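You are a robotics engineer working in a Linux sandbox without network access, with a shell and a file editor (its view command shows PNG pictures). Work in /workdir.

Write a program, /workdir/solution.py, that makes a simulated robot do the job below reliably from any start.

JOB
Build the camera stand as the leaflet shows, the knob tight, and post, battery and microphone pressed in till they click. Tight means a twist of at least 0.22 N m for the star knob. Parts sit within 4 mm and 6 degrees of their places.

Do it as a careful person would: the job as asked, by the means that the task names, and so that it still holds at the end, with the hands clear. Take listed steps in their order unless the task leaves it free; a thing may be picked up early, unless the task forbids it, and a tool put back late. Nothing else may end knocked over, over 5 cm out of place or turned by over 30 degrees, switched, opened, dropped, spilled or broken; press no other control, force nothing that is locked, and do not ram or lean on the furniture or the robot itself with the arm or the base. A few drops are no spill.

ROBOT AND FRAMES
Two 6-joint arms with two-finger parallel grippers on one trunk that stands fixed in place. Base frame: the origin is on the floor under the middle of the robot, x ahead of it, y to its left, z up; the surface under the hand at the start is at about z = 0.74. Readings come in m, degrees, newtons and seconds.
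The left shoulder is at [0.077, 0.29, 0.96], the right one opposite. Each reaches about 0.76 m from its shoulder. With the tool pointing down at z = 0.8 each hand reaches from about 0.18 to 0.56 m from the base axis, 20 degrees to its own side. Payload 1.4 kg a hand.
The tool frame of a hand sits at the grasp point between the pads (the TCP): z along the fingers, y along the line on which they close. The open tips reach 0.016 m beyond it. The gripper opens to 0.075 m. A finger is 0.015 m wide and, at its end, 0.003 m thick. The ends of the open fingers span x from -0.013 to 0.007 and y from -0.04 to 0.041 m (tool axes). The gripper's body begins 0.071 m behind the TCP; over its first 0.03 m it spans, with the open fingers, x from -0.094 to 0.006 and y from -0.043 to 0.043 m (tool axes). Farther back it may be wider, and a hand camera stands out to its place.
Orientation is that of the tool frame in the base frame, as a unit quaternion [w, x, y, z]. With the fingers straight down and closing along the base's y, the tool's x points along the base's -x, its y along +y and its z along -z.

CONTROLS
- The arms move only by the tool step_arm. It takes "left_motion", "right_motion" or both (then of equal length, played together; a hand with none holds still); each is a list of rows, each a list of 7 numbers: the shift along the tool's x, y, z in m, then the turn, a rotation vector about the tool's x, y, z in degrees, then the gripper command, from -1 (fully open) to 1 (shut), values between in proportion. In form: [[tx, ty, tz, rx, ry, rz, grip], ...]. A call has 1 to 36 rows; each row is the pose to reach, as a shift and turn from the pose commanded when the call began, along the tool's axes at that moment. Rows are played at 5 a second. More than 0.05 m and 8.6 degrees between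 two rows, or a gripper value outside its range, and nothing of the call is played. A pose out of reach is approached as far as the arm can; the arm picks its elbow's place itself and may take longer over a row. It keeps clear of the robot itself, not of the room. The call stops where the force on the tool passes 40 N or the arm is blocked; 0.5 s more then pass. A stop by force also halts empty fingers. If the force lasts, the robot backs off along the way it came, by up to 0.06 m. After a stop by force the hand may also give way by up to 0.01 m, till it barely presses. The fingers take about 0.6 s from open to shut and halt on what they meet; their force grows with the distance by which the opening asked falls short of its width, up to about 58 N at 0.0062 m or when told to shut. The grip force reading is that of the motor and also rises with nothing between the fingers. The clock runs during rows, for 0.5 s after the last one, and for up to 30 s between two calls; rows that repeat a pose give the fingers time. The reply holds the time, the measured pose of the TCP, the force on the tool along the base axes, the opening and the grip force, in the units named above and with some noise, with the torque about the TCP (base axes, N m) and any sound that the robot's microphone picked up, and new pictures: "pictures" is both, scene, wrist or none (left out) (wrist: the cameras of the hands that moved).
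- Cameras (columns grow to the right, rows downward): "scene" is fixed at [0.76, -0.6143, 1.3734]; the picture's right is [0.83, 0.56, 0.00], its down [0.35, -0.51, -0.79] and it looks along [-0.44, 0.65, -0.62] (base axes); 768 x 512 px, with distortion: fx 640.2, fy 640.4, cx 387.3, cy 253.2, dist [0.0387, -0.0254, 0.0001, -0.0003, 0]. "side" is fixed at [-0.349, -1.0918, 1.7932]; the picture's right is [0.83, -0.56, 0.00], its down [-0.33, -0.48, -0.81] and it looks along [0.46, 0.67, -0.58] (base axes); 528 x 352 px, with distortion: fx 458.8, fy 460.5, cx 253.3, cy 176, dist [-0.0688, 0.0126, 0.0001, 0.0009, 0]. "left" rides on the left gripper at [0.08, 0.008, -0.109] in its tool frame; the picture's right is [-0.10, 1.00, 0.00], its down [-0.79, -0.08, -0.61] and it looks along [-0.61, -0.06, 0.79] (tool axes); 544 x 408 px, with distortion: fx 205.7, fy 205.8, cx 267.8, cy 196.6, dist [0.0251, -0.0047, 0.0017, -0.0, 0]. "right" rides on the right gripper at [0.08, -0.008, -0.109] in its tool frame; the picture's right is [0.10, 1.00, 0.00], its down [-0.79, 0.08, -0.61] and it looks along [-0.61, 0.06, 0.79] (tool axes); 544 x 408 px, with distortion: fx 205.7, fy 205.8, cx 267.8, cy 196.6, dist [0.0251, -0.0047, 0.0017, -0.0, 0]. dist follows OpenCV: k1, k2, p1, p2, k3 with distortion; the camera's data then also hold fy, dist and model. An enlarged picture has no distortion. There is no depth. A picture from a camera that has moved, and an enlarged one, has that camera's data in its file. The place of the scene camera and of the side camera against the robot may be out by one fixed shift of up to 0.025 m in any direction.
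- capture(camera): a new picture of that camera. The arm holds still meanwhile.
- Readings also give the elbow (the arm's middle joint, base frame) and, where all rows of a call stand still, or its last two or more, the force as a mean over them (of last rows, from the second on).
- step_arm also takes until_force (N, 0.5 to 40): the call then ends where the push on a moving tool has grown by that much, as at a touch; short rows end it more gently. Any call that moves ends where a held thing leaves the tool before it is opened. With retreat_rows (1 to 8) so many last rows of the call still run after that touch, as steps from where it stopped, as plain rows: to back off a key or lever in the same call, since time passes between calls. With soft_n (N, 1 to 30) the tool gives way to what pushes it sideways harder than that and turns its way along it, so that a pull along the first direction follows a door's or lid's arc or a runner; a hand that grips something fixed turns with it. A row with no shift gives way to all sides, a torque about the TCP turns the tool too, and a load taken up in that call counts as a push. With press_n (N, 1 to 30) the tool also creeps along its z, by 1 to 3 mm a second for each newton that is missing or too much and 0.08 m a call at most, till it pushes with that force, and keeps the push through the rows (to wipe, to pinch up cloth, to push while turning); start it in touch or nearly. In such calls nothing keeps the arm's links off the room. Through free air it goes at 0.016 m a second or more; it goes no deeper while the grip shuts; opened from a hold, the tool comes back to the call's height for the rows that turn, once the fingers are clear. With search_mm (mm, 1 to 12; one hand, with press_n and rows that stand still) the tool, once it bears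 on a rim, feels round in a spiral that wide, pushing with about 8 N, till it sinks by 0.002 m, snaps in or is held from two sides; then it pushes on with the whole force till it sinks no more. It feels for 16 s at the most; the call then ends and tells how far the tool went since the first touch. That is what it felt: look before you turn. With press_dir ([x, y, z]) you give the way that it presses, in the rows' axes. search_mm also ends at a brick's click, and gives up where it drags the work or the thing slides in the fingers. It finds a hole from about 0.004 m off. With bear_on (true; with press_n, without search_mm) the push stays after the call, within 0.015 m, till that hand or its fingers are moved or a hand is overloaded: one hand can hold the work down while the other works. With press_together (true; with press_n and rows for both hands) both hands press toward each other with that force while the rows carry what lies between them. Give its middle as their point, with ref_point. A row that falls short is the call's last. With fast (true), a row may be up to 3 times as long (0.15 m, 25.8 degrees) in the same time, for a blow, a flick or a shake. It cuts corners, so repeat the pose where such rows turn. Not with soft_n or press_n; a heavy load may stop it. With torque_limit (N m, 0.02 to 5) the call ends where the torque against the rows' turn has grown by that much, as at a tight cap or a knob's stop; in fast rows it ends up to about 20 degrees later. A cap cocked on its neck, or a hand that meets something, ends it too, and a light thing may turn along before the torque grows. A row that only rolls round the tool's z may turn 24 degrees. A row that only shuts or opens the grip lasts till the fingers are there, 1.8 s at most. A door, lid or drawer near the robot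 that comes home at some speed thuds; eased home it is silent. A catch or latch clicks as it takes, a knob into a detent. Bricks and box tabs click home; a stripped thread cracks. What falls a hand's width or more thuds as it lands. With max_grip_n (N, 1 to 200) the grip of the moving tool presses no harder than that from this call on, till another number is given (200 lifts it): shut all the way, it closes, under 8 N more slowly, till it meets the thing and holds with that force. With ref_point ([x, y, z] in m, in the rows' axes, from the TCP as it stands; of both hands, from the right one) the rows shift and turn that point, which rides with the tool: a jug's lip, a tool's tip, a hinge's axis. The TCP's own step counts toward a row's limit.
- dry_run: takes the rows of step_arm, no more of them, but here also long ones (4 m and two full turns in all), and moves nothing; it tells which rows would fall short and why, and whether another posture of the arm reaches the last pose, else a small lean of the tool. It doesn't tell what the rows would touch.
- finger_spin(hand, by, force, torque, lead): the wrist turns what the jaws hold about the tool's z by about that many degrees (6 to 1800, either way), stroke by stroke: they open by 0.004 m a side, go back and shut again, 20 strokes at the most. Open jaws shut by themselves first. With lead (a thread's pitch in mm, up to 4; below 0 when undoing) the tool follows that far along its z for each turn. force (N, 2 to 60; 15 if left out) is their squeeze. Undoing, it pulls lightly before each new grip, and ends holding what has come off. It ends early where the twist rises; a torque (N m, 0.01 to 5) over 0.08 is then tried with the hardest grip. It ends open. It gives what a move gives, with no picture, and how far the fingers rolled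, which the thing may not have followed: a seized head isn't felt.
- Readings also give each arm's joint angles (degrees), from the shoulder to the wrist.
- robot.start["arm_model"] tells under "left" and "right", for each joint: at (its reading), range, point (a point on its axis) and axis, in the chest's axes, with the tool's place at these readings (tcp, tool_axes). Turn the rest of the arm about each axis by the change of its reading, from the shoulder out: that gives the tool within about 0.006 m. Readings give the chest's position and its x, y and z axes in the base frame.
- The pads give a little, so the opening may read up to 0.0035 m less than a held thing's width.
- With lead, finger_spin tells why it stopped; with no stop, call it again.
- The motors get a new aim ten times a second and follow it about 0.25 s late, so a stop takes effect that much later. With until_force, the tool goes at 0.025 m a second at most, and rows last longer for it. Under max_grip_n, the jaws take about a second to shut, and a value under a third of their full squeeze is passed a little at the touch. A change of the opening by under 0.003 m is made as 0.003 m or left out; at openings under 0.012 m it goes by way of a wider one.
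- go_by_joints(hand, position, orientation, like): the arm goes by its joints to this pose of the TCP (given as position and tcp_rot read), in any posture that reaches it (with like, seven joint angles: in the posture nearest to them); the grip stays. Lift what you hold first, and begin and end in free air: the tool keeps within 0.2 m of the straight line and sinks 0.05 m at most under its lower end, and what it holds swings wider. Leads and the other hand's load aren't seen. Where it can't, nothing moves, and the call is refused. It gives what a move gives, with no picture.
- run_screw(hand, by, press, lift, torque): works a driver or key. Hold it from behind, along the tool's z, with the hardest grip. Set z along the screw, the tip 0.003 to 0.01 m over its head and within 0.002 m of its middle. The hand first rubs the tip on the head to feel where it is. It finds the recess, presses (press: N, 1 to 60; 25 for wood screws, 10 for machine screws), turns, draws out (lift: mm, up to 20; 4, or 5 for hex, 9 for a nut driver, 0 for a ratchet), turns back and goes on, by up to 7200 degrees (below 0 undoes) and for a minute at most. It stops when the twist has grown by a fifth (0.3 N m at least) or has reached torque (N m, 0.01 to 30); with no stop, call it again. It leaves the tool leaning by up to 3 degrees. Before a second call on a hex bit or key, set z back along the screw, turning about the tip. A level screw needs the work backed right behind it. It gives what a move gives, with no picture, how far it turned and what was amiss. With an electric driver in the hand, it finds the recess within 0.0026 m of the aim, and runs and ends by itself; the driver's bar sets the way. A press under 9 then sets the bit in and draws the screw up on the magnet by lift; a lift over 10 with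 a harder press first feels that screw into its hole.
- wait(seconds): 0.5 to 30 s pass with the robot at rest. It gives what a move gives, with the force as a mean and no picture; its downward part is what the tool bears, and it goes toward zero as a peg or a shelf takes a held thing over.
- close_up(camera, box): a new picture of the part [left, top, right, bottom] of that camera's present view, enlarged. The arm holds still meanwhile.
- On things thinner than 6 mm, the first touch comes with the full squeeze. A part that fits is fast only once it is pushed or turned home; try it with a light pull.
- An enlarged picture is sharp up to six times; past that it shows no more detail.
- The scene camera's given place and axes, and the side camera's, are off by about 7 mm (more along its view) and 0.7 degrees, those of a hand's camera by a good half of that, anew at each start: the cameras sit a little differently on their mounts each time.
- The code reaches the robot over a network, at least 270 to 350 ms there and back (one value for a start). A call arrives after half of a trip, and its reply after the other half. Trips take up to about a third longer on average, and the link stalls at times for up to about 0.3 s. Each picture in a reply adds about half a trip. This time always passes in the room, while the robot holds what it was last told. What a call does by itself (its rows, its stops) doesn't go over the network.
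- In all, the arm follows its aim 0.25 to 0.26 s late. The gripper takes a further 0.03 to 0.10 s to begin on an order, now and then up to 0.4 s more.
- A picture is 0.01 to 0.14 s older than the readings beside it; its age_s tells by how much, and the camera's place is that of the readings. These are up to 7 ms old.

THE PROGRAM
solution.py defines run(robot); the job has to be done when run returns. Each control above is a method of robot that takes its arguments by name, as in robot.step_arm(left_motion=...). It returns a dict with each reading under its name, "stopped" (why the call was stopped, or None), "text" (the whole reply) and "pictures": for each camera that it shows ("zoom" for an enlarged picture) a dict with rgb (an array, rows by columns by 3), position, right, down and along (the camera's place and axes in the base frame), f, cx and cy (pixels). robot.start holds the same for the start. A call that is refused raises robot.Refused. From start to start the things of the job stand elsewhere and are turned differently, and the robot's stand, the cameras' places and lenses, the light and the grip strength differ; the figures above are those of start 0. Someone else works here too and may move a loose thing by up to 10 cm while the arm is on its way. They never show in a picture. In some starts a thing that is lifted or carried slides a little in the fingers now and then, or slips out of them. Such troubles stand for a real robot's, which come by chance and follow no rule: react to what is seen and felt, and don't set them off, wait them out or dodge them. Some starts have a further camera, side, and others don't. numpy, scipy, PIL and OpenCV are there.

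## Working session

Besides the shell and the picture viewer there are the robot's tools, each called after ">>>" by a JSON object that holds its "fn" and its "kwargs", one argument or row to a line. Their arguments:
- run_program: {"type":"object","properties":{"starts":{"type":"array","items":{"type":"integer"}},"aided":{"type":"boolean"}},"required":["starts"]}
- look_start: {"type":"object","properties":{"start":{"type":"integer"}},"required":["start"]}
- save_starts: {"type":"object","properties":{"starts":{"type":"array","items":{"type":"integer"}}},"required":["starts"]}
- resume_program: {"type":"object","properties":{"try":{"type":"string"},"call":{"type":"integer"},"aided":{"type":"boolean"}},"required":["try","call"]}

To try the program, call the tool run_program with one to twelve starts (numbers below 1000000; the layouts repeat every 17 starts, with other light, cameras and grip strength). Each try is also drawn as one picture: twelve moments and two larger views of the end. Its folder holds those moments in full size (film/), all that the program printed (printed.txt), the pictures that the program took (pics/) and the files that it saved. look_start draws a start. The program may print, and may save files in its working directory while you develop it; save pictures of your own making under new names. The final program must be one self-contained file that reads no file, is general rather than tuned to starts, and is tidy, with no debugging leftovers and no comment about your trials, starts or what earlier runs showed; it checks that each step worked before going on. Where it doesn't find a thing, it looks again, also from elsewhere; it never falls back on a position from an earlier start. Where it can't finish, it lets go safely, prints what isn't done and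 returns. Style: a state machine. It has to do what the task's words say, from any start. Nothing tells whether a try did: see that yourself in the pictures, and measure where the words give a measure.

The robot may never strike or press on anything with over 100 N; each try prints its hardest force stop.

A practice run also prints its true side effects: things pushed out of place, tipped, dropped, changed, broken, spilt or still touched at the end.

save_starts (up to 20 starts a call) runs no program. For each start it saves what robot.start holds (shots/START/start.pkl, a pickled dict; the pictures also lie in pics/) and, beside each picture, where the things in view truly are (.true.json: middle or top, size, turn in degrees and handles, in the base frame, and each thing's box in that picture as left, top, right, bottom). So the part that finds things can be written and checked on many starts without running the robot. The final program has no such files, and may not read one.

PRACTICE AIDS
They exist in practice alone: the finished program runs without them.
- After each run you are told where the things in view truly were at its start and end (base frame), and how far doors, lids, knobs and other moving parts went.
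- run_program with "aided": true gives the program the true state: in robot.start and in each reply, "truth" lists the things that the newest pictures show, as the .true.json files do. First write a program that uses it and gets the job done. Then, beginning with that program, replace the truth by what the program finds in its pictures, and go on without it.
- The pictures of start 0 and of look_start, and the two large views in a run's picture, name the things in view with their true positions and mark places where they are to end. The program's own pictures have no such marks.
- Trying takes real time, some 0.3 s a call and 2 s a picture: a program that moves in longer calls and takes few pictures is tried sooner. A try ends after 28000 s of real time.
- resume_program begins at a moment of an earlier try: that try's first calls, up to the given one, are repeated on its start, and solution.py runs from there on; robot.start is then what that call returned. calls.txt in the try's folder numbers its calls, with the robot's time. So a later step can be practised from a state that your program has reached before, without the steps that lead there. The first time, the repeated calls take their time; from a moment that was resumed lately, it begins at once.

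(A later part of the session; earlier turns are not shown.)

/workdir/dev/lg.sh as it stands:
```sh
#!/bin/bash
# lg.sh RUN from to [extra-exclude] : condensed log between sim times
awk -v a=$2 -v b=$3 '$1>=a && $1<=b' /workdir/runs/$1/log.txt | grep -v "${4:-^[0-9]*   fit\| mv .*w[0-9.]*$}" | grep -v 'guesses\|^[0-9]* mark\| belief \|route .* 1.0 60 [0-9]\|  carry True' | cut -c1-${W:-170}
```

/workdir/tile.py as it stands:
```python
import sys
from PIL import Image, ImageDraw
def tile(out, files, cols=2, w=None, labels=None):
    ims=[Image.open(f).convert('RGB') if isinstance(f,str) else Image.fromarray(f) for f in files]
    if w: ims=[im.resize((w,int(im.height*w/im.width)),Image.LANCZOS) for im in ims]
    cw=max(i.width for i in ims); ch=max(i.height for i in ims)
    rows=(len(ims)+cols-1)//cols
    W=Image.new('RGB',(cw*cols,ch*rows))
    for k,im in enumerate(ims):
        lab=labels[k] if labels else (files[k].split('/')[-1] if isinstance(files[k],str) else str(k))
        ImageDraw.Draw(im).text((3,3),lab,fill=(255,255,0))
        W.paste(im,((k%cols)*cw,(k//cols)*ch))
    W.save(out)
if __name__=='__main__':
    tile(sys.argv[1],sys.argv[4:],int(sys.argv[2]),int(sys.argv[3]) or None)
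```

```bash
cd /workdir; W=150 dev/lg.sh 024_start35 700 806 'mv .*w[0-9.]*$' | cut -c1-150 | tail -75; grep belief runs/024_start35/log.txt | cut -c1-330 | tail -5
```

```text
722   fit 154 scene lamp OK  s0.62 n253 seen0.45 sur2.9 tint0.96 c0.00 [ 0.7 -0.5 -1. ] [ 0.2 -0.1  0.1] 
722 knob height -1.341517445312062
722 == next_step knob call 339
722   fit 155 scene plate OK  s0.66 n605 seen0.75 sur0.7 tint0.91 c0.00 [ 0.1 -0.2 -0. ] [-0.  0.  0.] 
722   fit 155 scene block OK  s0.75 n294 seen1.00 sur0.4 tint1.00 c0.00 [0. 0. 0.] [-0.  0.  0.] 
722 == look_ahead camera call 340
722 == choose camera call 340
722 plan camera 0 False ('right', 1.08, 0.056, [0.0, -5.0, 61.0], 'skew', 0, 'tilt', 30, None)
728 == approach camera call 341
733   fit 156 right plate OK  s0.64 n533 seen0.72 sur1.2 tint0.85 c0.00 [-2.5  0.6 -3.7] [-0.2  0.6 -0. ] 
733   fit 156 right block OK  s0.60 n278 seen0.90 sur1.2 tint1.00 c0.00 [-0.2  0.3  1.6] [ 0.2 -0.1  0.1] 
733   fit 157 right camera OK  s0.56 n401 seen1.00 sur1.9 tint0.98 c0.00 [-0.1  2.8 -1.5] [ 0.1 -0.1 -0.1] 
733   fit 158 scene camera OK  s0.53 n246 seen0.56 sur0.5 tint0.97 c0.00 [0. 0. 0.] [0.  0.  0.1] 
737   fit 159 right camera OK  s0.59 n384 seen1.00 sur0.6 tint0.93 c0.00 [ 0.1 -0.4  0.5] [ 0.  -0.1 -0.1] 
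742   fit 160 right camera OK  s0.55 n363 seen1.00 sur2.3 tint0.96 c0.00 [ 0.3 -1.6  0.8] [-0.  -0.1 -0.2] 
742 pick miss [0.03 1.48 1.46] [-0.36  0.13 -0.08]
742 == grasp camera call 350
745 grasped 0.0557 0.056
747 == carry camera call 352
747   fit 161 right camera OK  s0.62 n352 seen0.96 sur0.9 tint0.94 c0.00 [-0.9 -0.5  1. ] [ 0.9 -0.8 -0.1] 
747   fit 162 scene camera OK  s0.74 n135 seen0.31 sur2.7 tint1.00 c0.00 [ 0.5 -1.  -0.4] [-0.   0.6  0.1] 
747 plan camera 0 False ('right', 0.81, 0.056, [0.0, -3.0, 59.0], 'skew', 0, 'tilt', 29, None)
754   fit 163 right plate OK  s0.45 n178 seen0.23 sur1.8 tint1.00 c0.00 [ 2.2 -3.4 -1.9] [-0.5 -0.1 -0.2] 
754   shifted block block
754   fit 163 right block OK  s0.75 n238 seen0.75 sur1.2 tint0.99 c0.00 [1.8 4.6 0.8] [ 0.1 -0.  -0.1] 
754 == align camera call 356
754   fit 164 right camera OK  s0.56 n351 seen0.96 sur0.6 tint0.78 c0.00 [-0.1  0.   0. ] [-0. -0.  0.] 
754   fit 164 right arm OK  s0.68 n333 seen0.55 sur2.8 tint0.96 c0.00 [0.7 0.5 1.2] [0.  0.  0.1] 
754   shifted camera camera
754   fit 165 scene camera OK  s0.64 n282 seen0.63 sur1.3 tint0.93 c0.00 [ 1.1 -0.1 -1.1] [ 0.1  1.6 -0.5] 
754   fit 165 scene arm OK  s0.72 n375 seen0.63 sur0.7 tint0.99 c0.00 [-0.1  0.  -0.1] [-0.1  0.  -0. ] 
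754 misplaced [-0.17 -5.4  41.  ] [-2.21 -0.03 -0.4 ] sigma [0.35 0.22 0.24] [True, True] [True, True]
761   fit 166 right camera OK  s0.67 n79 seen0.22 sur1.4 tint0.73 c0.00 [-0.5 -0.2  0.4] [-0.3 -0.1  0. ] 
761   fit 166 right arm OK  s0.73 n162 seen0.27 sur2.5 tint0.97 c0.00 [ 1.6 -0.3 -0.9] [-0.  -0.3 -0.1] 
761   fit 167 scene camera OK  s0.72 n120 seen0.27 sur1.3 tint0.99 c0.00 [ 0.4 -0.1 -0.2] [-0.  -0.1  0. ] 
761   fit 167 scene arm OK  s0.70 n299 seen0.50 sur0.8 tint0.99 c0.00 [-0.  -0.  -0.1] [ 0. -0. -0.] 
761 misplaced [ 1.05 -3.77 39.21] [-0.67 -0.48  0.23] sigma [0.12 0.1  0.11] [True, True] [True, True]
766   fit 168 right camera OK  s0.62 n79 seen0.22 sur1.1 tint0.73 c0.00 [-0.3 -0.   0.2] [-0.  -0.1  0. ] 
766   shifted arm plate
766   fit 168 right arm OK  s0.73 n156 seen0.26 sur1.4 tint0.96 c0.00 [-0.7  1.4 -0.5] [-0.  -0.2  0.2] 
766   shifted camera camera
766   fit 169 scene camera OK  s0.68 n123 seen0.27 sur1.2 tint1.00 c0.00 [ 0.7 -0.2 -0.9] [ 0.3 -0.3 -0.3] 
766   shifted arm plate
766   fit 169 scene arm OK  s0.70 n272 seen0.46 sur0.3 tint0.97 c0.00 [ 0.8 -1.3 -0. ] [-0.  -0.  -0.2] 
766 misplaced [-0.2  -0.05 36.65] [-0.06 -0.28 -0.01] sigma [0.41 0.16 0.23] [True, True] [True, True]
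766 == insert camera call 364
775 sunk [-0.18 -0.13 11.51] [-0.6  0.  -2.3]
782 wiggled [ 0.31 -1.67  4.37] [ 0.   0.6 -3.3]
782 == lower camera call 366
786 home [-0.61  2.85  5.35] [1.  0.8 1.3]
798 home [-0.68  2.52  5.5 ] [1.4 0.3 0.5]
798   fit 170 right camera BAD s0.39 n38 seen0.10 sur3.8 tint0.38 c0.00 [-0.6 -0.6  0.1] [-0.3 -0.2  0.2] 
798   fit 170 right arm OK  s0.76 n156 seen0.26 sur1.1 tint0.97 c0.00 [ 0.5  0.6 -0.4] [ 0.1 -0.2  0. ] 
798   fit 171 scene camera OK  s0.61 n79 seen0.18 sur3.9 tint0.94 c0.00 [-1.8 -0.3  0.5] [-0.2  0.2  0.2] 
798   fit 171 scene arm OK  s0.71 n202 seen0.34 sur0.8 tint1.00 c0.00 [-0.  -0.1 -0. ] [0. 0. 0.] 
798   fit 172 left camera OK  s0.60 n199 seen0.45 sur1.2 tint0.87 c0.00 [-1.8  0.6 -2.5] [-0.   0.5  0.1] 
798   shifted arm plate
798   fit 172 left arm OK  s0.64 n178 seen0.30 sur1.8 tint1.00 c0.00 [ 5.9 -5.2  0.1] [-0.1 -0.1 -0.4] 
798 misplaced [-5.12 -5.45  6.23] [0.69 0.22 0.5 ] sigma [0.46 0.46 0.21] [None, True, True] [True, True, True]
798 == release camera call 372
806   fit 173 right camera OK  s0.51 n397 seen0.99 sur1.7 tint0.84 c0.00 [-2.8 -0.2 -2.4] [-0.7 -0.7  0.4] 
806   shifted arm plate
806   fit 173 right arm OK  s0.74 n187 seen0.31 sur1.4 tint0.99 c0.00 [-3.6  5.1  0.6] [ 0.1 -0.1  0.1] 
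806   shifted camera plate
806   fit 174 scene camera OK  s0.52 n378 seen0.84 sur2.9 tint0.93 c0.00 [  6.7 -11.1  -0.5] [-0.1  0.5 -0.4] 
806   fit 174 scene arm BAD s0.16 n270 seen0.45 sur2.7 tint0.51 c0.00 [-2.8  2.9  0.1] [ 0.  -0.   0.1] 
806 == check_seat camera call 377
806 seated camera [-3.93 -5.66  4.9 ] [ 1.44 -0.43  0.72]
806 == next_step camera call 377
806   shifted plate plate
806   fit 175 scene plate OK  s0.67 n567 seen0.70 sur2.6 tint0.86 c0.00 [-9.  10.4  0. ] [0.  0.1 0.6] 
806   fit 175 scene block OK  s0.75 n295 seen1.00 sur2.5 tint1.00 c0.00 [-1.6 -2.   0. ] [-0.   0.   0.1] 
806 == look_ahead camera call 378
806 == choose camera call 378
806 plan camera 0 False ('left', 0.75, 0.056, [0.0, -4.0, 62.0], 'skew', 0, 'tilt', 24, None)
443 belief plate [435.0, 66.0, 760.0] -90 block [547.0, 347.0, 757.0] -86 post [435.0, 141.0, 843.0] -90 lamp [435.0, 71.0, 861.0] -90 spacer [435.0, 141.0, 887.0] -90 arm [435.0, 77.0, 908.0] -90 knob [435.0, 140.0, 941.0] -90 camera [583.0, -123.0, 780.0] -49 battery [369.0, -85.0, 751.0] 88 microphone [387.0, 327.0, 751.0] 16
806 belief plate [444.0, 55.0, 760.0] -90 block [549.0, 350.0, 757.0] -87 post [445.0, 130.0, 843.0] -91 lamp [445.0, 59.0, 862.0] -90 spacer [445.0, 130.0, 887.0] -91 arm [445.0, 66.0, 910.0] -91 knob [445.0, 130.0, 932.0] 143 camera [437.0, 24.0, 926.0] -90 battery [369.0, -85.0, 751.0] 88 microphone [387.0, 327.0, 751.0] 16
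880 belief plate [435.0, 65.0, 760.0] -90 block [547.0, 348.0, 757.0] -87 post [435.0, 141.0, 843.0] -90 lamp [436.0, 70.0, 862.0] -90 spacer [435.0, 141.0, 887.0] -90 arm [436.0, 77.0, 910.0] -90 knob [435.0, 140.0, 932.0] 144 camera [435.0, 31.0, 922.0] -90 battery [370.0, -85.0, 751.0] 88 microphone [387.0, 327.0, 751.0] 16
944 belief plate [435.0, 66.0, 760.0] -90 block [548.0, 348.0, 757.0] -87 post [436.0, 141.0, 843.0] -90 lamp [436.0, 70.0, 862.0] -90 spacer [436.0, 141.0, 887.0] -90 arm [436.0, 77.0, 910.0] -90 knob [436.0, 140.0, 932.0] 143 camera [435.0, 31.0, 922.0] -91 battery [435.0, 31.0, 967.0] -91 microphone [387.0, 327.0, 751.0] 16
1072 belief plate [435.0, 65.0, 760.0] -90 block [546.0, 348.0, 757.0] -86 post [435.0, 140.0, 843.0] -90 lamp [435.0, 70.0, 862.0] -90 spacer [435.0, 140.0, 887.0] -90 arm [435.0, 77.0, 910.0] -90 knob [435.0, 140.0, 932.0] 144 camera [435.0, 31.0, 922.0] -90 battery [435.0, 31.0, 967.0] -90 microphone [485.0, -12.0, 802.0] -90
```

```bash
cd /workdir/dev/src; cat e_belief.py f_sight.py
```

```text
# ------------------------------------------------------------------ belief

SETTLED = (0.03, 0.03, 0.03, 0.02, 0.02, 0.02)
BACKLASH = 0.13 * DEG
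WANDER = np.radians([0.08, 0.1, 0.15, 0.2, 0.15, 0.15])


def gravity_torques(side, q):
    T, points, axes = chain(side, q)
    links = [(1, 1.3, (points[1] + points[2]) / 2), (2, 1.0, (points[2] + points[3]) / 2),
             (3, 0.45, (points[3] + points[4]) / 2), (4, 0.4, points[4]), (5, 0.7, points[4] + 0.08 * T[:3, 2])]
    torques = np.zeros(6)
    for last, mass, middle in links:
        lever = middle - points[:last + 1]
        torques[:last + 1] += 9.81 * mass * (lever[:, 0] * axes[:last + 1, 1] - lever[:, 1] * axes[:last + 1, 0])
    return torques


def about(T, point, covariance):
    """A covariance given in the base's axes about a point, as one of the twist of the frame T."""
    A = adjoint(inv(T) @ shift(*point))
    return A @ covariance @ A.T


class Belief:
    """Where cameras, hands and parts truly are: a Kalman filter over a tree of frames.

    A hand's frame follows from its joint readings and their errors (offset, sag and a wandering rest).
    Every other frame has a pose in its parent, which is None for the room.
    """

    def __init__(self):
        self.covariance = np.zeros((0, 0))
        self.slot, self.value, self.parent = {}, {}, {}
        self.joints, self.play, self.lost = {}, {}, set()

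    def __contains__(self, name):
        return name in self.value and name not in self.lost and self.root(name) not in self.lost

    def put(self, name, parent, value, covariance):
        if name not in self.slot:
            self.slot[name] = slice(len(self.covariance), len(self.covariance) + len(covariance))
            self.covariance = np.pad(self.covariance, (0, len(covariance)))
        at = self.slot[name]
        self.covariance[at], self.covariance[:, at] = 0, 0
        self.covariance[at, at] = covariance
        self.value[name], self.parent[name] = value, parent
        self.lost.discard(name)

    def add_arm(self, side, q):
        self.put(side + " base", None, shift(*shoulder(side)), spread(8, 4, 3, 0.5, 0.6, 0.3))
        errors = np.radians([0] * 6 + [0, 0.06, -0.04, 0.3, 0.3, 0] + [0] * 6)
        sigmas = np.r_[np.radians([0.8, 0.9, 1.1, 2.6, 1.6, 2.6, 0, 0.06, 0.15, 0.4, 0.7, 0.5]), WANDER]
        self.put(side, side + " base", errors, np.diag(sigmas ** 2))
        self.joints[side], self.play[side] = q, 0.0

    def snapshot(self):
        return deepcopy(vars(self))

    def restore(self, snapshot):
        vars(self).update(snapshot)

    def forget(self, name):
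        """Marks a part as lost; its last pose stays as a hint."""
        self.attach(name, None)
        self.lost.add(name)

    def loosen(self, name, covariance):
        self.covariance[self.slot[name], self.slot[name]] += covariance

    def note_joints(self, side, q):
        """New readings; the wandering error fades and grows anew with the way travelled."""
        change = q - self.joints[side]
        self.play[side] = np.clip(self.play[side] - change[0], -BACKLASH, BACKLASH)
        self.joints[side] = q
        kept = np.exp(-norm(change) / 0.6)
        at = slice(self.slot[side].stop - 6, self.slot[side].stop)
        self.value[side][12:] *= kept
        self.covariance[at] *= kept
        self.covariance[:, at] *= kept
        self.covariance[at, at] += np.diag((1 - kept ** 2) * WANDER ** 2 + (0.01 * DEG) ** 2)

    def joint_error(self, side, q):
        offset, sag, wander = self.value[side].reshape(3, 6)
        return offset + sag * gravity_torques(side, q) + wander + np.eye(6)[0] * self.play[side]

    def mounting(self, side):
        return self.value[side + " base"] @ shift(*-shoulder(side))

    def where(self, name):
        if name is None:
            return np.eye(4)
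        if name in SIDE:
            q = self.joints[name]
            return self.mounting(name) @ tool_pose(name, q + self.joint_error(name, q))
        return self.where(self.parent[name]) @ self.value[name]

    def slope(self, name):
        """The frame's own twist per unit of each state."""
        J = np.zeros((6, len(self.covariance)))
        if name in SIDE:
            q = self.joints[name] + self.joint_error(name, self.joints[name])
            T = tool_pose(name, q)
            turning = adjoint(pose(T[:3, :3].T)) @ jacobian(name, q)
            J[:, self.slot[name]] = np.hstack([turning, turning * gravity_torques(name, q), turning])
            J[:, self.slot[name + " base"]] = adjoint(inv(T) @ shift(*shoulder(name)))
        elif name is not None:
            J = adjoint(inv(self.value[name])) @ self.slope(self.parent[name])
            J[:, self.slot[name]] += np.eye(6)
        return J

    def between(self, a, b):
        """The pose of b in a, and its slope."""
        T = inv(self.where(a)) @ self.where(b)
        return T, self.slope(b) - adjoint(inv(T)) @ self.slope(a)

    def doubt(self, a, b):
        """The pose of b in a, and its covariance."""
        T, J = self.between(a, b)
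        return T, J @ self.covariance @ J.T

    def observe(self, a, b, measured, covariance, extra=np.zeros(6)):
        """Takes in a measurement of b in a: the pose `measured`, moved on by the twist `extra`."""
        before, step = dict(self.value), np.zeros(len(self.covariance))
        for _ in range(3):
            T, J = self.between(a, b)
            gain = np.linalg.solve(J @ self.covariance @ J.T + covariance, J @ self.covariance).T
            step = gain @ (untwist(inv(T) @ measured) + extra + J @ step)
            for name, value in before.items():
                change = step[self.slot[name]]
                self.value[name] = value + change if name in SIDE else value @ twist(change)
        keep = np.eye(len(step)) - gain @ J
        self.covariance = keep @ self.covariance @ keep.T + gain @ covariance @ gain.T

    def transform(self, name, rows):
        F = np.eye(len(self.covariance))
        F[self.slot[name]] = rows
        self.covariance = F @ self.covariance @ F.T

    def attach(self, name, parent):
        """Hands a frame over to another parent, leaving it where it is."""
        self.value[name], J = self.between(parent, name)
        self.parent[name] = parent
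        self.transform(name, J)

    def relabel(self, name, symmetry):
        """Takes an equivalent pose of a symmetric part as its pose."""
        self.value[name] = self.value[name] @ symmetry
        self.transform(name, adjoint(inv(symmetry)) @ np.eye(len(self.covariance))[self.slot[name]])

    def root(self, name):
        """The hand that carries this part, or the lowest part of the pile that it belongs to."""
        while name not in SIDE and self.parent[name] is not None:
            name = self.parent[name]
        return name


# ------------------------------------------------------------------- sight

SIDE_MOUNTS = {side: pose(Rotation.from_matrix([[0.097 * s, -0.7871, -0.6091], [0.9953, 0.0767 * s, 0.0594 * s],
                                                [0, -0.612, 0.7909]]).as_matrix(), (0.08, -0.008 * s, -0.109))
               for side, s in SIDE.items()}
ON_TABLE = spread(300, 300, 0.3, 0.1, 0.1, 30)
FAIR_SCORE, SURE_SCORE, NEARBY = 0.46, 0.62, 0.16
WORK_AREA = np.array([(x, y, TABLE) for x in np.arange(0.2, 0.8, 0.06) for y in np.arange(-0.42, 0.5, 0.06)])


def along_link(a, b):
    z = unit(b - a)
    x = unit(np.cross(z, (0.1, 1, 0.01)))
    return pose(np.array([x, np.cross(z, x), z]).T, a)


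class Sight:
    """Keeps the belief true to the pictures: follows the parts that are known and seeks the others."""

    def __init__(self, robot, belief, openings):
        self.robot, self.belief, self.openings = robot, belief, openings
        self.lenses, self.whites, self.frames = {}, {}, {}
        self.marks = {name: 0.0 for name, part in PARTS.items() if part.mark is not None}
        for camera, picture in robot.start["pictures"].items():
            view = self.lenses[camera] = View(picture)
            if camera in SIDE:
                self.frames[camera] = camera + " eye"
                belief.put(camera + " eye", camera, SIDE_MOUNTS[camera], spread(3.5, 3.5, 6, 0.4, 0.4, 0.4))
            else:
                self.frames[camera] = camera
                belief.put(camera, None, view.stated_pose, spread(14, 14, 18, 0.6, 0.6, 0.6))

    def known(self):
        return [name for name in PARTS if name in self.belief]

    def snap(self, camera, points=None, border=0.02):
        """A new picture: the whole view, or enlarged round these points. None if they are out of view."""
        if points is None:
            return self.develop(camera, self.robot.capture(camera=camera)["pictures"][camera], True)
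        lens = self.lenses[camera]
        placed = apply(inv(self.belief.where(self.frames[camera])), points)
        placed = placed[(placed[:, 2] > 0.03) & lens.inside(lens.project(placed), -20)]
        if not len(placed):
            return None
        pixels, margin = lens.project(placed), lens.f * border / np.median(placed[:, 2])
        low, high = pixels.min(0) - margin, pixels.max(0) + margin
        half = lens.size / 2 * np.clip(((high - low) / lens.size).max(), 1 / 6, 0.95)
        middle = np.clip((low + high) / 2, half, lens.size - half)
        box = [int(round(v)) for v in np.r_[middle - half, middle + half]]
        return self.develop(camera, self.robot.close_up(camera=camera, box=box)["pictures"]["zoom"], False)

    def develop(self, camera, picture, whole):
        view = View(picture)
        view.camera, view.frame = camera, self.frames[camera]
        if whole or camera not in self.whites:
            points = apply(inv(self.belief.where(view.frame)), WORK_AREA[np.abs(WORK_AREA[:, 0] - 0.44) < 0.2])
            seen = Match(view, None, self.blockers(view.frame)).unblocked(points)
            colours = view.at(view.colours, view.project(points[seen]))
            if len(colours) > 15:
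                colours = colours[np.argsort(colours.sum(1))]
                self.whites[camera] = np.median(colours[len(colours) // 2:len(colours) * 9 // 10], 0)
        view.white = self.whites.get(camera, np.percentile(view.colours[::8, ::8], 75, (0, 1)))
        return view

    def blockers(self, frame, but=None):
        """Whatever may stand before a thing: its shape, the camera's pose in it, and a margin."""
        belief, things = self.belief, []
        for side in SIDE:
            tool, mounting = belief.where(side), belief.mounting(side)
            things += [(FINGERS[s], tool @ shift(y=s * self.openings[side] / 2), 1.5 * MM) for s in (-1, 1)]
            things.append((HAND, tool, 4 * MM))
            if frame != side + " eye":
                joints = apply(mounting, chain(side, belief.joints[side])[1])
                stalk = apply(tool, [(-0.015, 0, -0.113), (0.09, 0, -0.115)])
                things += [(shape, along_link(a, b), 0.0) for shape, a, b in (
                    (LINK, joints[1], joints[2]), (LINK, joints[2], joints[3]), (WRIST, joints[3], joints[4]),
                    (STALK, *stalk))]
        things += [(PARTS[name].shape, belief.where(name), 0.8 * MM) for name in self.known() if name != but]
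        eye = belief.where(frame)
        return [(shape, inv(T) @ eye, margin) for shape, T, margin in things]

    def matcher(self, view, name):
        part = PARTS[name]
        return Match(view, part.shape, self.blockers(view.frame, name), part.tint, part.accent)

    def take_in(self, view, name, fit):
        self.belief.observe(view.frame, name, fit.pose, fit.covariance(), fit.covariance() @ fit.pull)

    def calibrate(self, view):
        """Places a hand's camera on its hand by the open fingers."""
        expected, covariance = self.belief.doubt(view.frame, view.camera)
        fit = Match(view, OPEN_FINGERS).locate(expected, covariance)
        trace("fingers", view.camera, fit and round(fit.score, 2))  #dev
        if fit is None or fit.score < 0.5:
            return False
        fit.information = np.linalg.inv(np.linalg.inv(fit.information) + spread(0.25, 0.15, 0.3, 0.4, 0.4, 0.4))
        fit.pull = np.zeros(6)
        self.take_in(view, view.camera, fit)
        return True

    def slack(self, name):
        """What may have shifted unseen, and how: a held part between the pads, or the foot of a pile on the table."""
        root = self.belief.root(name)
        if root in SIDE:
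            A = adjoint(self.belief.between(name, root)[0])
            return name, A @ spread(4, 0.1, 4, 0.3, 6, 0.3) @ A.T
        T = self.belief.where(root)
        return root, about(T, apply(T, PARTS[root].shape.centre), spread(5, 5, 0.05, 0.05, 0.05, 4))

    def follow(self, view, name, widen=1.0):
        """Looks for a part where it is believed to be, and failing that, within its slack.

        True if it is there, False if it should be in sight but is not, None if the picture cannot tell.
        """
        match = self.matcher(view, name)
        expected, covariance = self.belief.doubt(view.frame, name)
        match.samples(expected)
        if match.in_sight < 28:
            return None
        well_seen = match.in_sight > 0.5 * match.possible
        covariance = 2 * covariance + spread(*SETTLED)
        fit = match.locate(expected, covariance)
        good = self.credible(match, fit, 0.42)
        if widen and not (good and fit.score > 0.52 and fit.surprise < 3.2):
            loose, slack = self.slack(name)
            A = widen * adjoint(self.belief.between(name, loose)[0])
            wide = match.locate(expected, covariance + A @ slack @ A.T)
            if (self.credible(match, wide, 0.5) and wide.share_seen > 0.25
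                    and (not good or fit.surprise > 3.2 or wide.score > fit.score + 0.12)):
                trace("  shifted", name, loose)  #dev
                self.belief.loosen(loose, widen ** 2 * slack)
                fit, good = wide, True
        trace_fit(self, view, name, match, fit, expected, good, None)  #dev
        if not good:
            return False if well_seen else None
        self.belief.loosen(name, spread(*SETTLED))
        self.take_in(view, name, fit)
        self.read_mark(view, name)
        return True

    def misses(self, view, name):
        """Whether a part should be in plain sight in a picture, and does not show there."""
        match = self.matcher(view, name)
        expected, covariance = self.belief.doubt(view.frame, name)
        match.samples(expected)
        return (match.in_sight > 0.6 * match.possible
                and not self.credible(match, match.locate(expected, 2 * covariance + spread(*SETTLED)), 0.35))

    @staticmethod
    def credible(match, fit, least):
        return (fit is not None and fit.count >= 25 and fit.score > least + 4 / fit.count and fit.surprise < 5
                and (match.tint_share(fit.pose) > 0.35 or match.shows_accent(fit.pose)))

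    def read_mark(self, view, name):
        """Tells the marked face of a part from the plain one opposite, and turns the belief round if need be."""
        part = PARTS[name]
        if part.mark is None:
            return
        reverse = part.flip if len(part.likenesses) > len(part.turns) else part.turns[1]
        middle, width, height = part.mark
        face = np.array([middle + a * width + b * height for a in np.linspace(-1, 1, 15) for b in np.linspace(-1, 1, 9)])
        match, T = self.matcher(view, name), self.belief.between(view.frame, name)[0]
        for sign, S in ((1, T), (-1, T @ reverse)):
            points = apply(S, face)
            facing = -unit(points.mean(0)) @ S[:3, :3] @ unit(np.cross(width, height))
            pixels = view.project(points[match.unblocked(points)])
            if facing > 0.25 and len(pixels) > 0.6 * len(face) and np.ptp(pixels, axis=0).min() > 14:
                low, high = np.percentile(view.at(view.colours, pixels).mean(1), (8, 92))
                self.marks[name] += sign * facing * np.clip((high - low - 0.38) / 0.2, -1, 1)
                trace("mark", name, sign, round(high - low, 2), round(self.marks[name], 2))  #dev
        if self.marks[name] < 0:
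            self.belief.relabel(name, reverse)
            self.marks[name] *= -1

    def corners(self, name):
        return apply(self.belief.where(name), PARTS[name].shape.corners)

    def in_sight(self, camera, name):
        """The share of a part's edges that a camera can see now."""
        frame = self.frames[camera]
        match = Match(self.lenses[camera], PARTS[name].shape, self.blockers(frame, name))
        match.samples(self.belief.between(frame, name)[0])
        return match.in_sight / match.possible

    def look(self, camera, names, points=None, border=0.02, widen=1.0):
        """Takes an enlarged picture of some points (or of the first part) and follows the parts in it."""
        if self.in_sight(camera, names[0]) < 0.12:
            return dict.fromkeys(names)
        view = self.snap(camera, self.corners(names[0]) if points is None else points, border)
        return {name: view and self.follow(view, name, widen) for name in names if name in self.belief}

    def confirm(self, name, cameras, enough=1, **options):
        """Looks at a part with one camera after another, till enough of them have seen it; answers as follow does."""
        results = []
        for camera in cameras:
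            if camera in self.frames and results.count(True) < enough:
                results.append(self.look(camera, [name], **options)[name])
        return True if True in results else False if False in results else None

    def overview(self, camera, picture=None):
        """A whole picture, with the largest known parts followed in it."""
        view = self.snap(camera) if picture is None else self.develop(camera, picture, True)
        for name in ("plate", "block"):
            if name in self.belief:
                self.follow(view, name)
        return view

    def seek(self, view, name, fallen=False, near=None, strict=False):
        """Seeks a part in a whole picture, and makes sure of it in an enlarged one and with other cameras.

        It lies as it was laid out, or (fallen) in any pose, and perhaps on the plate or leaning on something.
        """
        part, belief, guesses = PARTS[name], self.belief, []
        for floor in [0.0] + [PLATE_TOP] * (fallen and name in STEPS and "plate" in belief):
            guesses += self.guesses(view, name, fallen, near, floor)
        guesses += [T @ pose(rz(np.pi)) for T in guesses if name not in STEPS]
        tries, best = self.ranked(view, name, guesses, fallen), None
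        for fit, T in tries[:2 + (len(tries) > 2 and tries[2][0] is not None)]:
            if best is None or (fit and best[1].score < SURE_SCORE):
                close = self.snap(view.camera, apply(T, part.shape.corners), 0.035)
                fit, T = self.ranked(close, name, [T], fallen)[0] if close else (None, T)
                if fit and fallen:
                    fit, T = self.ranked(close, name, [T] + part.tumbled(T), fallen)[0]
                if fit and fit.score > (best[1].score if best else FAIR_SCORE):
                    best = close, fit, T
        if best is None:
            return False
        before, verdicts, score = belief.snapshot(), [], best[1].score
        self.adopt(name, *best, fallen)
        for camera in self.frames:
            if camera != view.camera and True not in verdicts:
                verdicts.append(self.look(camera, [name], border=0.03, widen=0)[name])
        trace("verdicts", name, round(score, 2), verdicts, "up", belief.where(name)[2, :3])  #dev
        if score + 0.2 * (True in verdicts) - 0.08 * verdicts.count(False) < (SURE_SCORE if strict else FAIR_SCORE):
            belief.restore(before)
        return name in belief

    def ranked(self, view, name, guesses, fallen):
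        """For each guess its fit (None if that is not credible) and its bettered resting pose; the best first."""
        eye, fits = self.belief.where(view.frame), [self.judge(view, name, T, fallen) for T in guesses]
        tries = [(fit, PARTS[name].laid(T, eye @ fit.pose) if fit else T) for fit, T in zip(fits, guesses)]
        return sorted(tries, key=lambda t: -t[0].score if t[0] else 0)

    def guesses(self, view, name, fallen, near, floor):
        """The likeliest resting poses of a part in a picture, on the table or on the plate's top; the best first."""
        part, eye = PARTS[name], self.belief.where(view.frame)
        flat, results = Overhead(view, eye, self.blockers(view.frame, name), floor), []
        allowed = np.ones(flat.open.shape, bool) if near is None else np.linalg.norm(flat.GRID - near, axis=2) < NEARBY
        if floor:
            allowed &= (np.abs(apply(inv(self.belief.where("plate")), flat.GRID)[..., :2]) < (0.11, 0.08)).all(2)
        for rest in part.rests if fallen else part.rests[:1]:
            merits, yaws = flat.merits(part, rest)
            merits[~allowed] = 0
            for _ in range(4):
                v, u = np.unravel_index(merits.argmax(), merits.shape)
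                results.append((merits[v, u], pose(rz(yaws[v, u]), flat.GRID[v, u] + floor * Z) @ rest))
                cv2.circle(merits, (int(u), int(v)), 7, 0, -1)
        results.sort(key=lambda r: -r[0])
        trace("guesses", view.camera, name, floor, [(round(float(m), 2), (T[:2, 3] * 1e3).round().tolist()) for m, T in results[:4]])  #dev
        results = [T for merit, T in results if merit > max(0.6 * results[0][0], 0.1)]
        if fallen and near is not None and name in self.belief.lost:
            T = part.dropped(self.belief.where(name), TABLE + floor)
            if np.any(allowed & (np.linalg.norm(flat.GRID - near, axis=2) < flat.CELL)):
                results.insert(0, T)
        return [T for T in results if self.free(name, T, 0.3 if fallen else 0.1)][:4 + fallen]

    def free(self, name, T, overlap):
        """Whether a part could be there without more than this share of it running through another."""
        points = apply(T, PARTS[name].shape.inner)
        return all((PARTS[thing].shape.distance(apply(inv(self.belief.where(thing)), points)) < -MM).mean() < overlap
                   for thing in self.known() if thing != name and self.belief.root(thing) != name)

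    def judge(self, view, name, T, fallen):
        """Fits a part round a guessed resting pose; gives the fit if it is credible."""
        match, eye = self.matcher(view, name), self.belief.where(view.frame)
        leeway = spread(7, 7, 4, 7, 7, 10) if fallen else spread(4, 4, 0.3, 0.3, 0.3, 6)
        covariance = (about(T, apply(T, PARTS[name].shape.centre), leeway)
                      + adjoint(inv(T)) @ self.belief.doubt(view.frame, None)[1] @ adjoint(inv(T)).T)
        fit = match.locate(inv(eye) @ T, covariance)
        good = (self.credible(match, fit, 0.4) and fit.share_seen > 0.45
                and (match.accent is None or match.shows_accent(fit.pose)))
        trace_fit(self, view, name, match, fit, inv(eye) @ T, good, "judge")  #dev
        return fit if good else None

    def adopt(self, name, view, fit, T, fallen):
        """Takes a part as resting about as T says, and seen as the fit says."""
        covariance = ON_TABLE + fallen * spread(0, 0, 4, 7, 7, 0)
        self.belief.put(name, None, T, about(T, apply(T, PARTS[name].shape.centre), covariance))
        self.take_in(view, name, fit)
        if name in self.marks:
            self.marks[name] = 0.0
            self.read_mark(view, name)
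```

```bash
cd /workdir; python3 tile.py view/v.png 3 1800 runs/024_start35/ov/{168,169,170,171,172,173,174,176,177}.jpg; W=150 dev/lg.sh 024_start35 807 880 'mv .*w[0-9.]*$' | cut -c1-130 | grep 'fit\|shif' | head -50
```

```text
818   fit 176 left plate OK  s0.57 n348 seen0.45 sur0.7 tint0.86 c0.00 [-0.5  1.2 -0.8] [ 0.2  0.1 -0.1] 
818   fit 176 left block OK  s0.75 n316 seen1.00 sur0.9 tint0.99 c0.00 [-0.7  0.1 -0.6] [-0.1  0.   0.4] 
818   shifted camera plate
818   fit 177 left camera OK  s0.63 n346 seen0.86 sur2.0 tint1.00 c0.00 [ 5.3 -3.3 -1.7] [ 0.2  0.  -0.2] 
818   shifted camera plate
818   fit 178 scene camera OK  s0.57 n368 seen0.82 sur1.4 tint0.95 c0.00 [ 2.9 -5.2 -0.2] [-0.   0.2 -0.2] 
823   fit 179 left camera OK  s0.51 n383 seen0.96 sur3.7 tint0.91 c0.00 [-1.3  5.  -2. ] [0.4 0.4 0.2] 
829   fit 180 left camera OK  s0.44 n356 seen0.93 sur1.3 tint0.83 c0.00 [-0.6 -0.4  0.5] [-0.1 -0.  -0.2] 
834   fit 181 left camera OK  s0.66 n361 seen0.94 sur0.9 tint0.81 c0.00 [-1.2  0.   0.9] [-0.2 -0.9 -0.3] 
834   shifted camera camera
834   fit 182 scene camera OK  s0.63 n272 seen0.61 sur0.7 tint0.93 c0.00 [ 1.4  0.2 -0.2] [0.1 2.2 0.2] 
838   fit 183 left plate BAD s0.33 n225 seen0.29 sur2.4 tint0.65 c0.00 [-1.9  4.7 -0.7] [ 0.6  0.3 -0.6] 
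838   fit 183 left block OK  s0.68 n294 seen0.93 sur0.6 tint0.79 c0.00 [ 1.1 -0.9 -0. ] [-0.1 -0.1  0. ] 
838   shifted camera camera
838   fit 184 left camera OK  s0.64 n361 seen0.94 sur0.7 tint0.84 c0.00 [-1.6 -0.   0.1] [-0.1 -2.2 -0.1] 
838   shifted arm plate
838   fit 184 left arm OK  s0.78 n347 seen0.56 sur2.0 tint0.97 c0.00 [-6.7  6.4 -0.8] [ 0.1 -0.   0.9] 
838   shifted camera camera
838   fit 185 scene camera OK  s0.64 n272 seen0.61 sur0.8 tint0.95 c0.00 [ 1.1 -0.  -1. ] [ 0.2  2.1 -0.1] 
838   fit 185 scene arm OK  s0.75 n315 seen0.53 sur2.5 tint0.97 c0.00 [-0.7  0.8  0.3] [-0.2 -0.  -0.2] 
845   fit 186 left camera OK  s0.70 n82 seen0.21 sur1.5 tint0.78 c0.00 [-0.2 -0.2  0.1] [-0.1 -0.2  0.1] 
845   fit 186 left arm OK  s0.83 n162 seen0.26 sur2.3 tint0.98 c0.00 [ 1.4  0.8 -0.4] [ 0.1 -0.2  0.2] 
845   fit 187 scene camera OK  s0.73 n123 seen0.27 sur1.0 tint1.00 c0.00 [ 0.3 -0.2 -0.1] [ 0.  -0.1  0.1] 
845   fit 187 scene arm OK  s0.73 n300 seen0.50 sur0.7 tint0.96 c0.00 [-0.   0.1 -0. ] [-0.  0. -0.] 
850   fit 188 left camera OK  s0.72 n82 seen0.21 sur0.9 tint0.78 c0.00 [-0.2 -0.   0.2] [ 0.  -0.1  0. ] 
850   fit 188 left arm OK  s0.80 n163 seen0.27 sur2.0 tint0.98 c0.00 [-0.  -0.2 -0.4] [-0.1 -0.   0. ] 
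850   fit 189 scene camera OK  s0.74 n120 seen0.27 sur0.7 tint1.00 c0.00 [ 0.1 -0.2  0. ] [ 0. -0.  0.] 
850   fit 189 scene arm OK  s0.73 n296 seen0.50 sur0.3 tint0.96 c0.00 [-0.  0. -0.] [-0.  0.  0.] 
855   fit 190 left camera OK  s0.70 n81 seen0.21 sur0.8 tint0.78 c0.00 [-0.1  0.   0.1] [-0.  -0.1  0. ] 
855   shifted arm plate
855   fit 190 left arm OK  s0.83 n156 seen0.25 sur0.4 tint0.99 c0.00 [ 0. -1. -0.] [-0.  -0.1 -0.1] 
855   shifted camera camera
855   fit 191 scene camera OK  s0.74 n121 seen0.27 sur0.6 tint0.99 c0.00 [ 0.9 -0.1  0. ] [-0.   0.   0.2] 
855   fit 191 scene arm OK  s0.71 n273 seen0.46 sur3.0 tint0.96 c0.00 [0.1 0.7 0.1] [-0.1 -0.   0.1] 
880   fit 192 left camera OK  s0.63 n349 seen0.87 sur1.5 tint1.00 c0.00 [-2.2  0.8 -0.1] [ 0.2  0.5 -0.1] 
880   fit 192 left arm OK  s0.84 n174 seen0.28 sur1.8 tint0.99 c0.00 [ 1.6  0.4 -0.5] [ 0.1 -0.2  0.2] 
880   fit 193 scene camera OK  s0.67 n363 seen0.81 sur1.5 tint0.98 c0.00 [ 0.9 -0.1 -0.8] [ 0.1  0.1 -0. ] 
880   fit 193 scene arm OK  s0.79 n284 seen0.48 sur0.8 tint1.00 c0.00 [-0.1  0.   0. ] [-0.  0.  0.] 
880   fit 194 scene plate OK  s0.70 n596 seen0.73 sur0.2 tint0.89 c0.00 [-0.  0. -0.] [0. 0. 0.] 
880   fit 194 scene block OK  s0.77 n306 seen1.00 sur0.9 tint1.00 c0.00 [-0.1 -0.3 -0. ] [-0. -0.  0.] 
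```

View /workdir/view/v.png

```text
read_image /workdir/view/v.png failed: ret.returncode=1, ret.stderr=b'convert: the picture is 5400x4068 pixels; each side may be at most 4096\n'
```

```bash
cd /workdir; python3 tile.py view/v.png 3 640 runs/024_start35/ov/{168,169,170,171,172,173,174,176,177}.jpg
```

```text
(no output)
```

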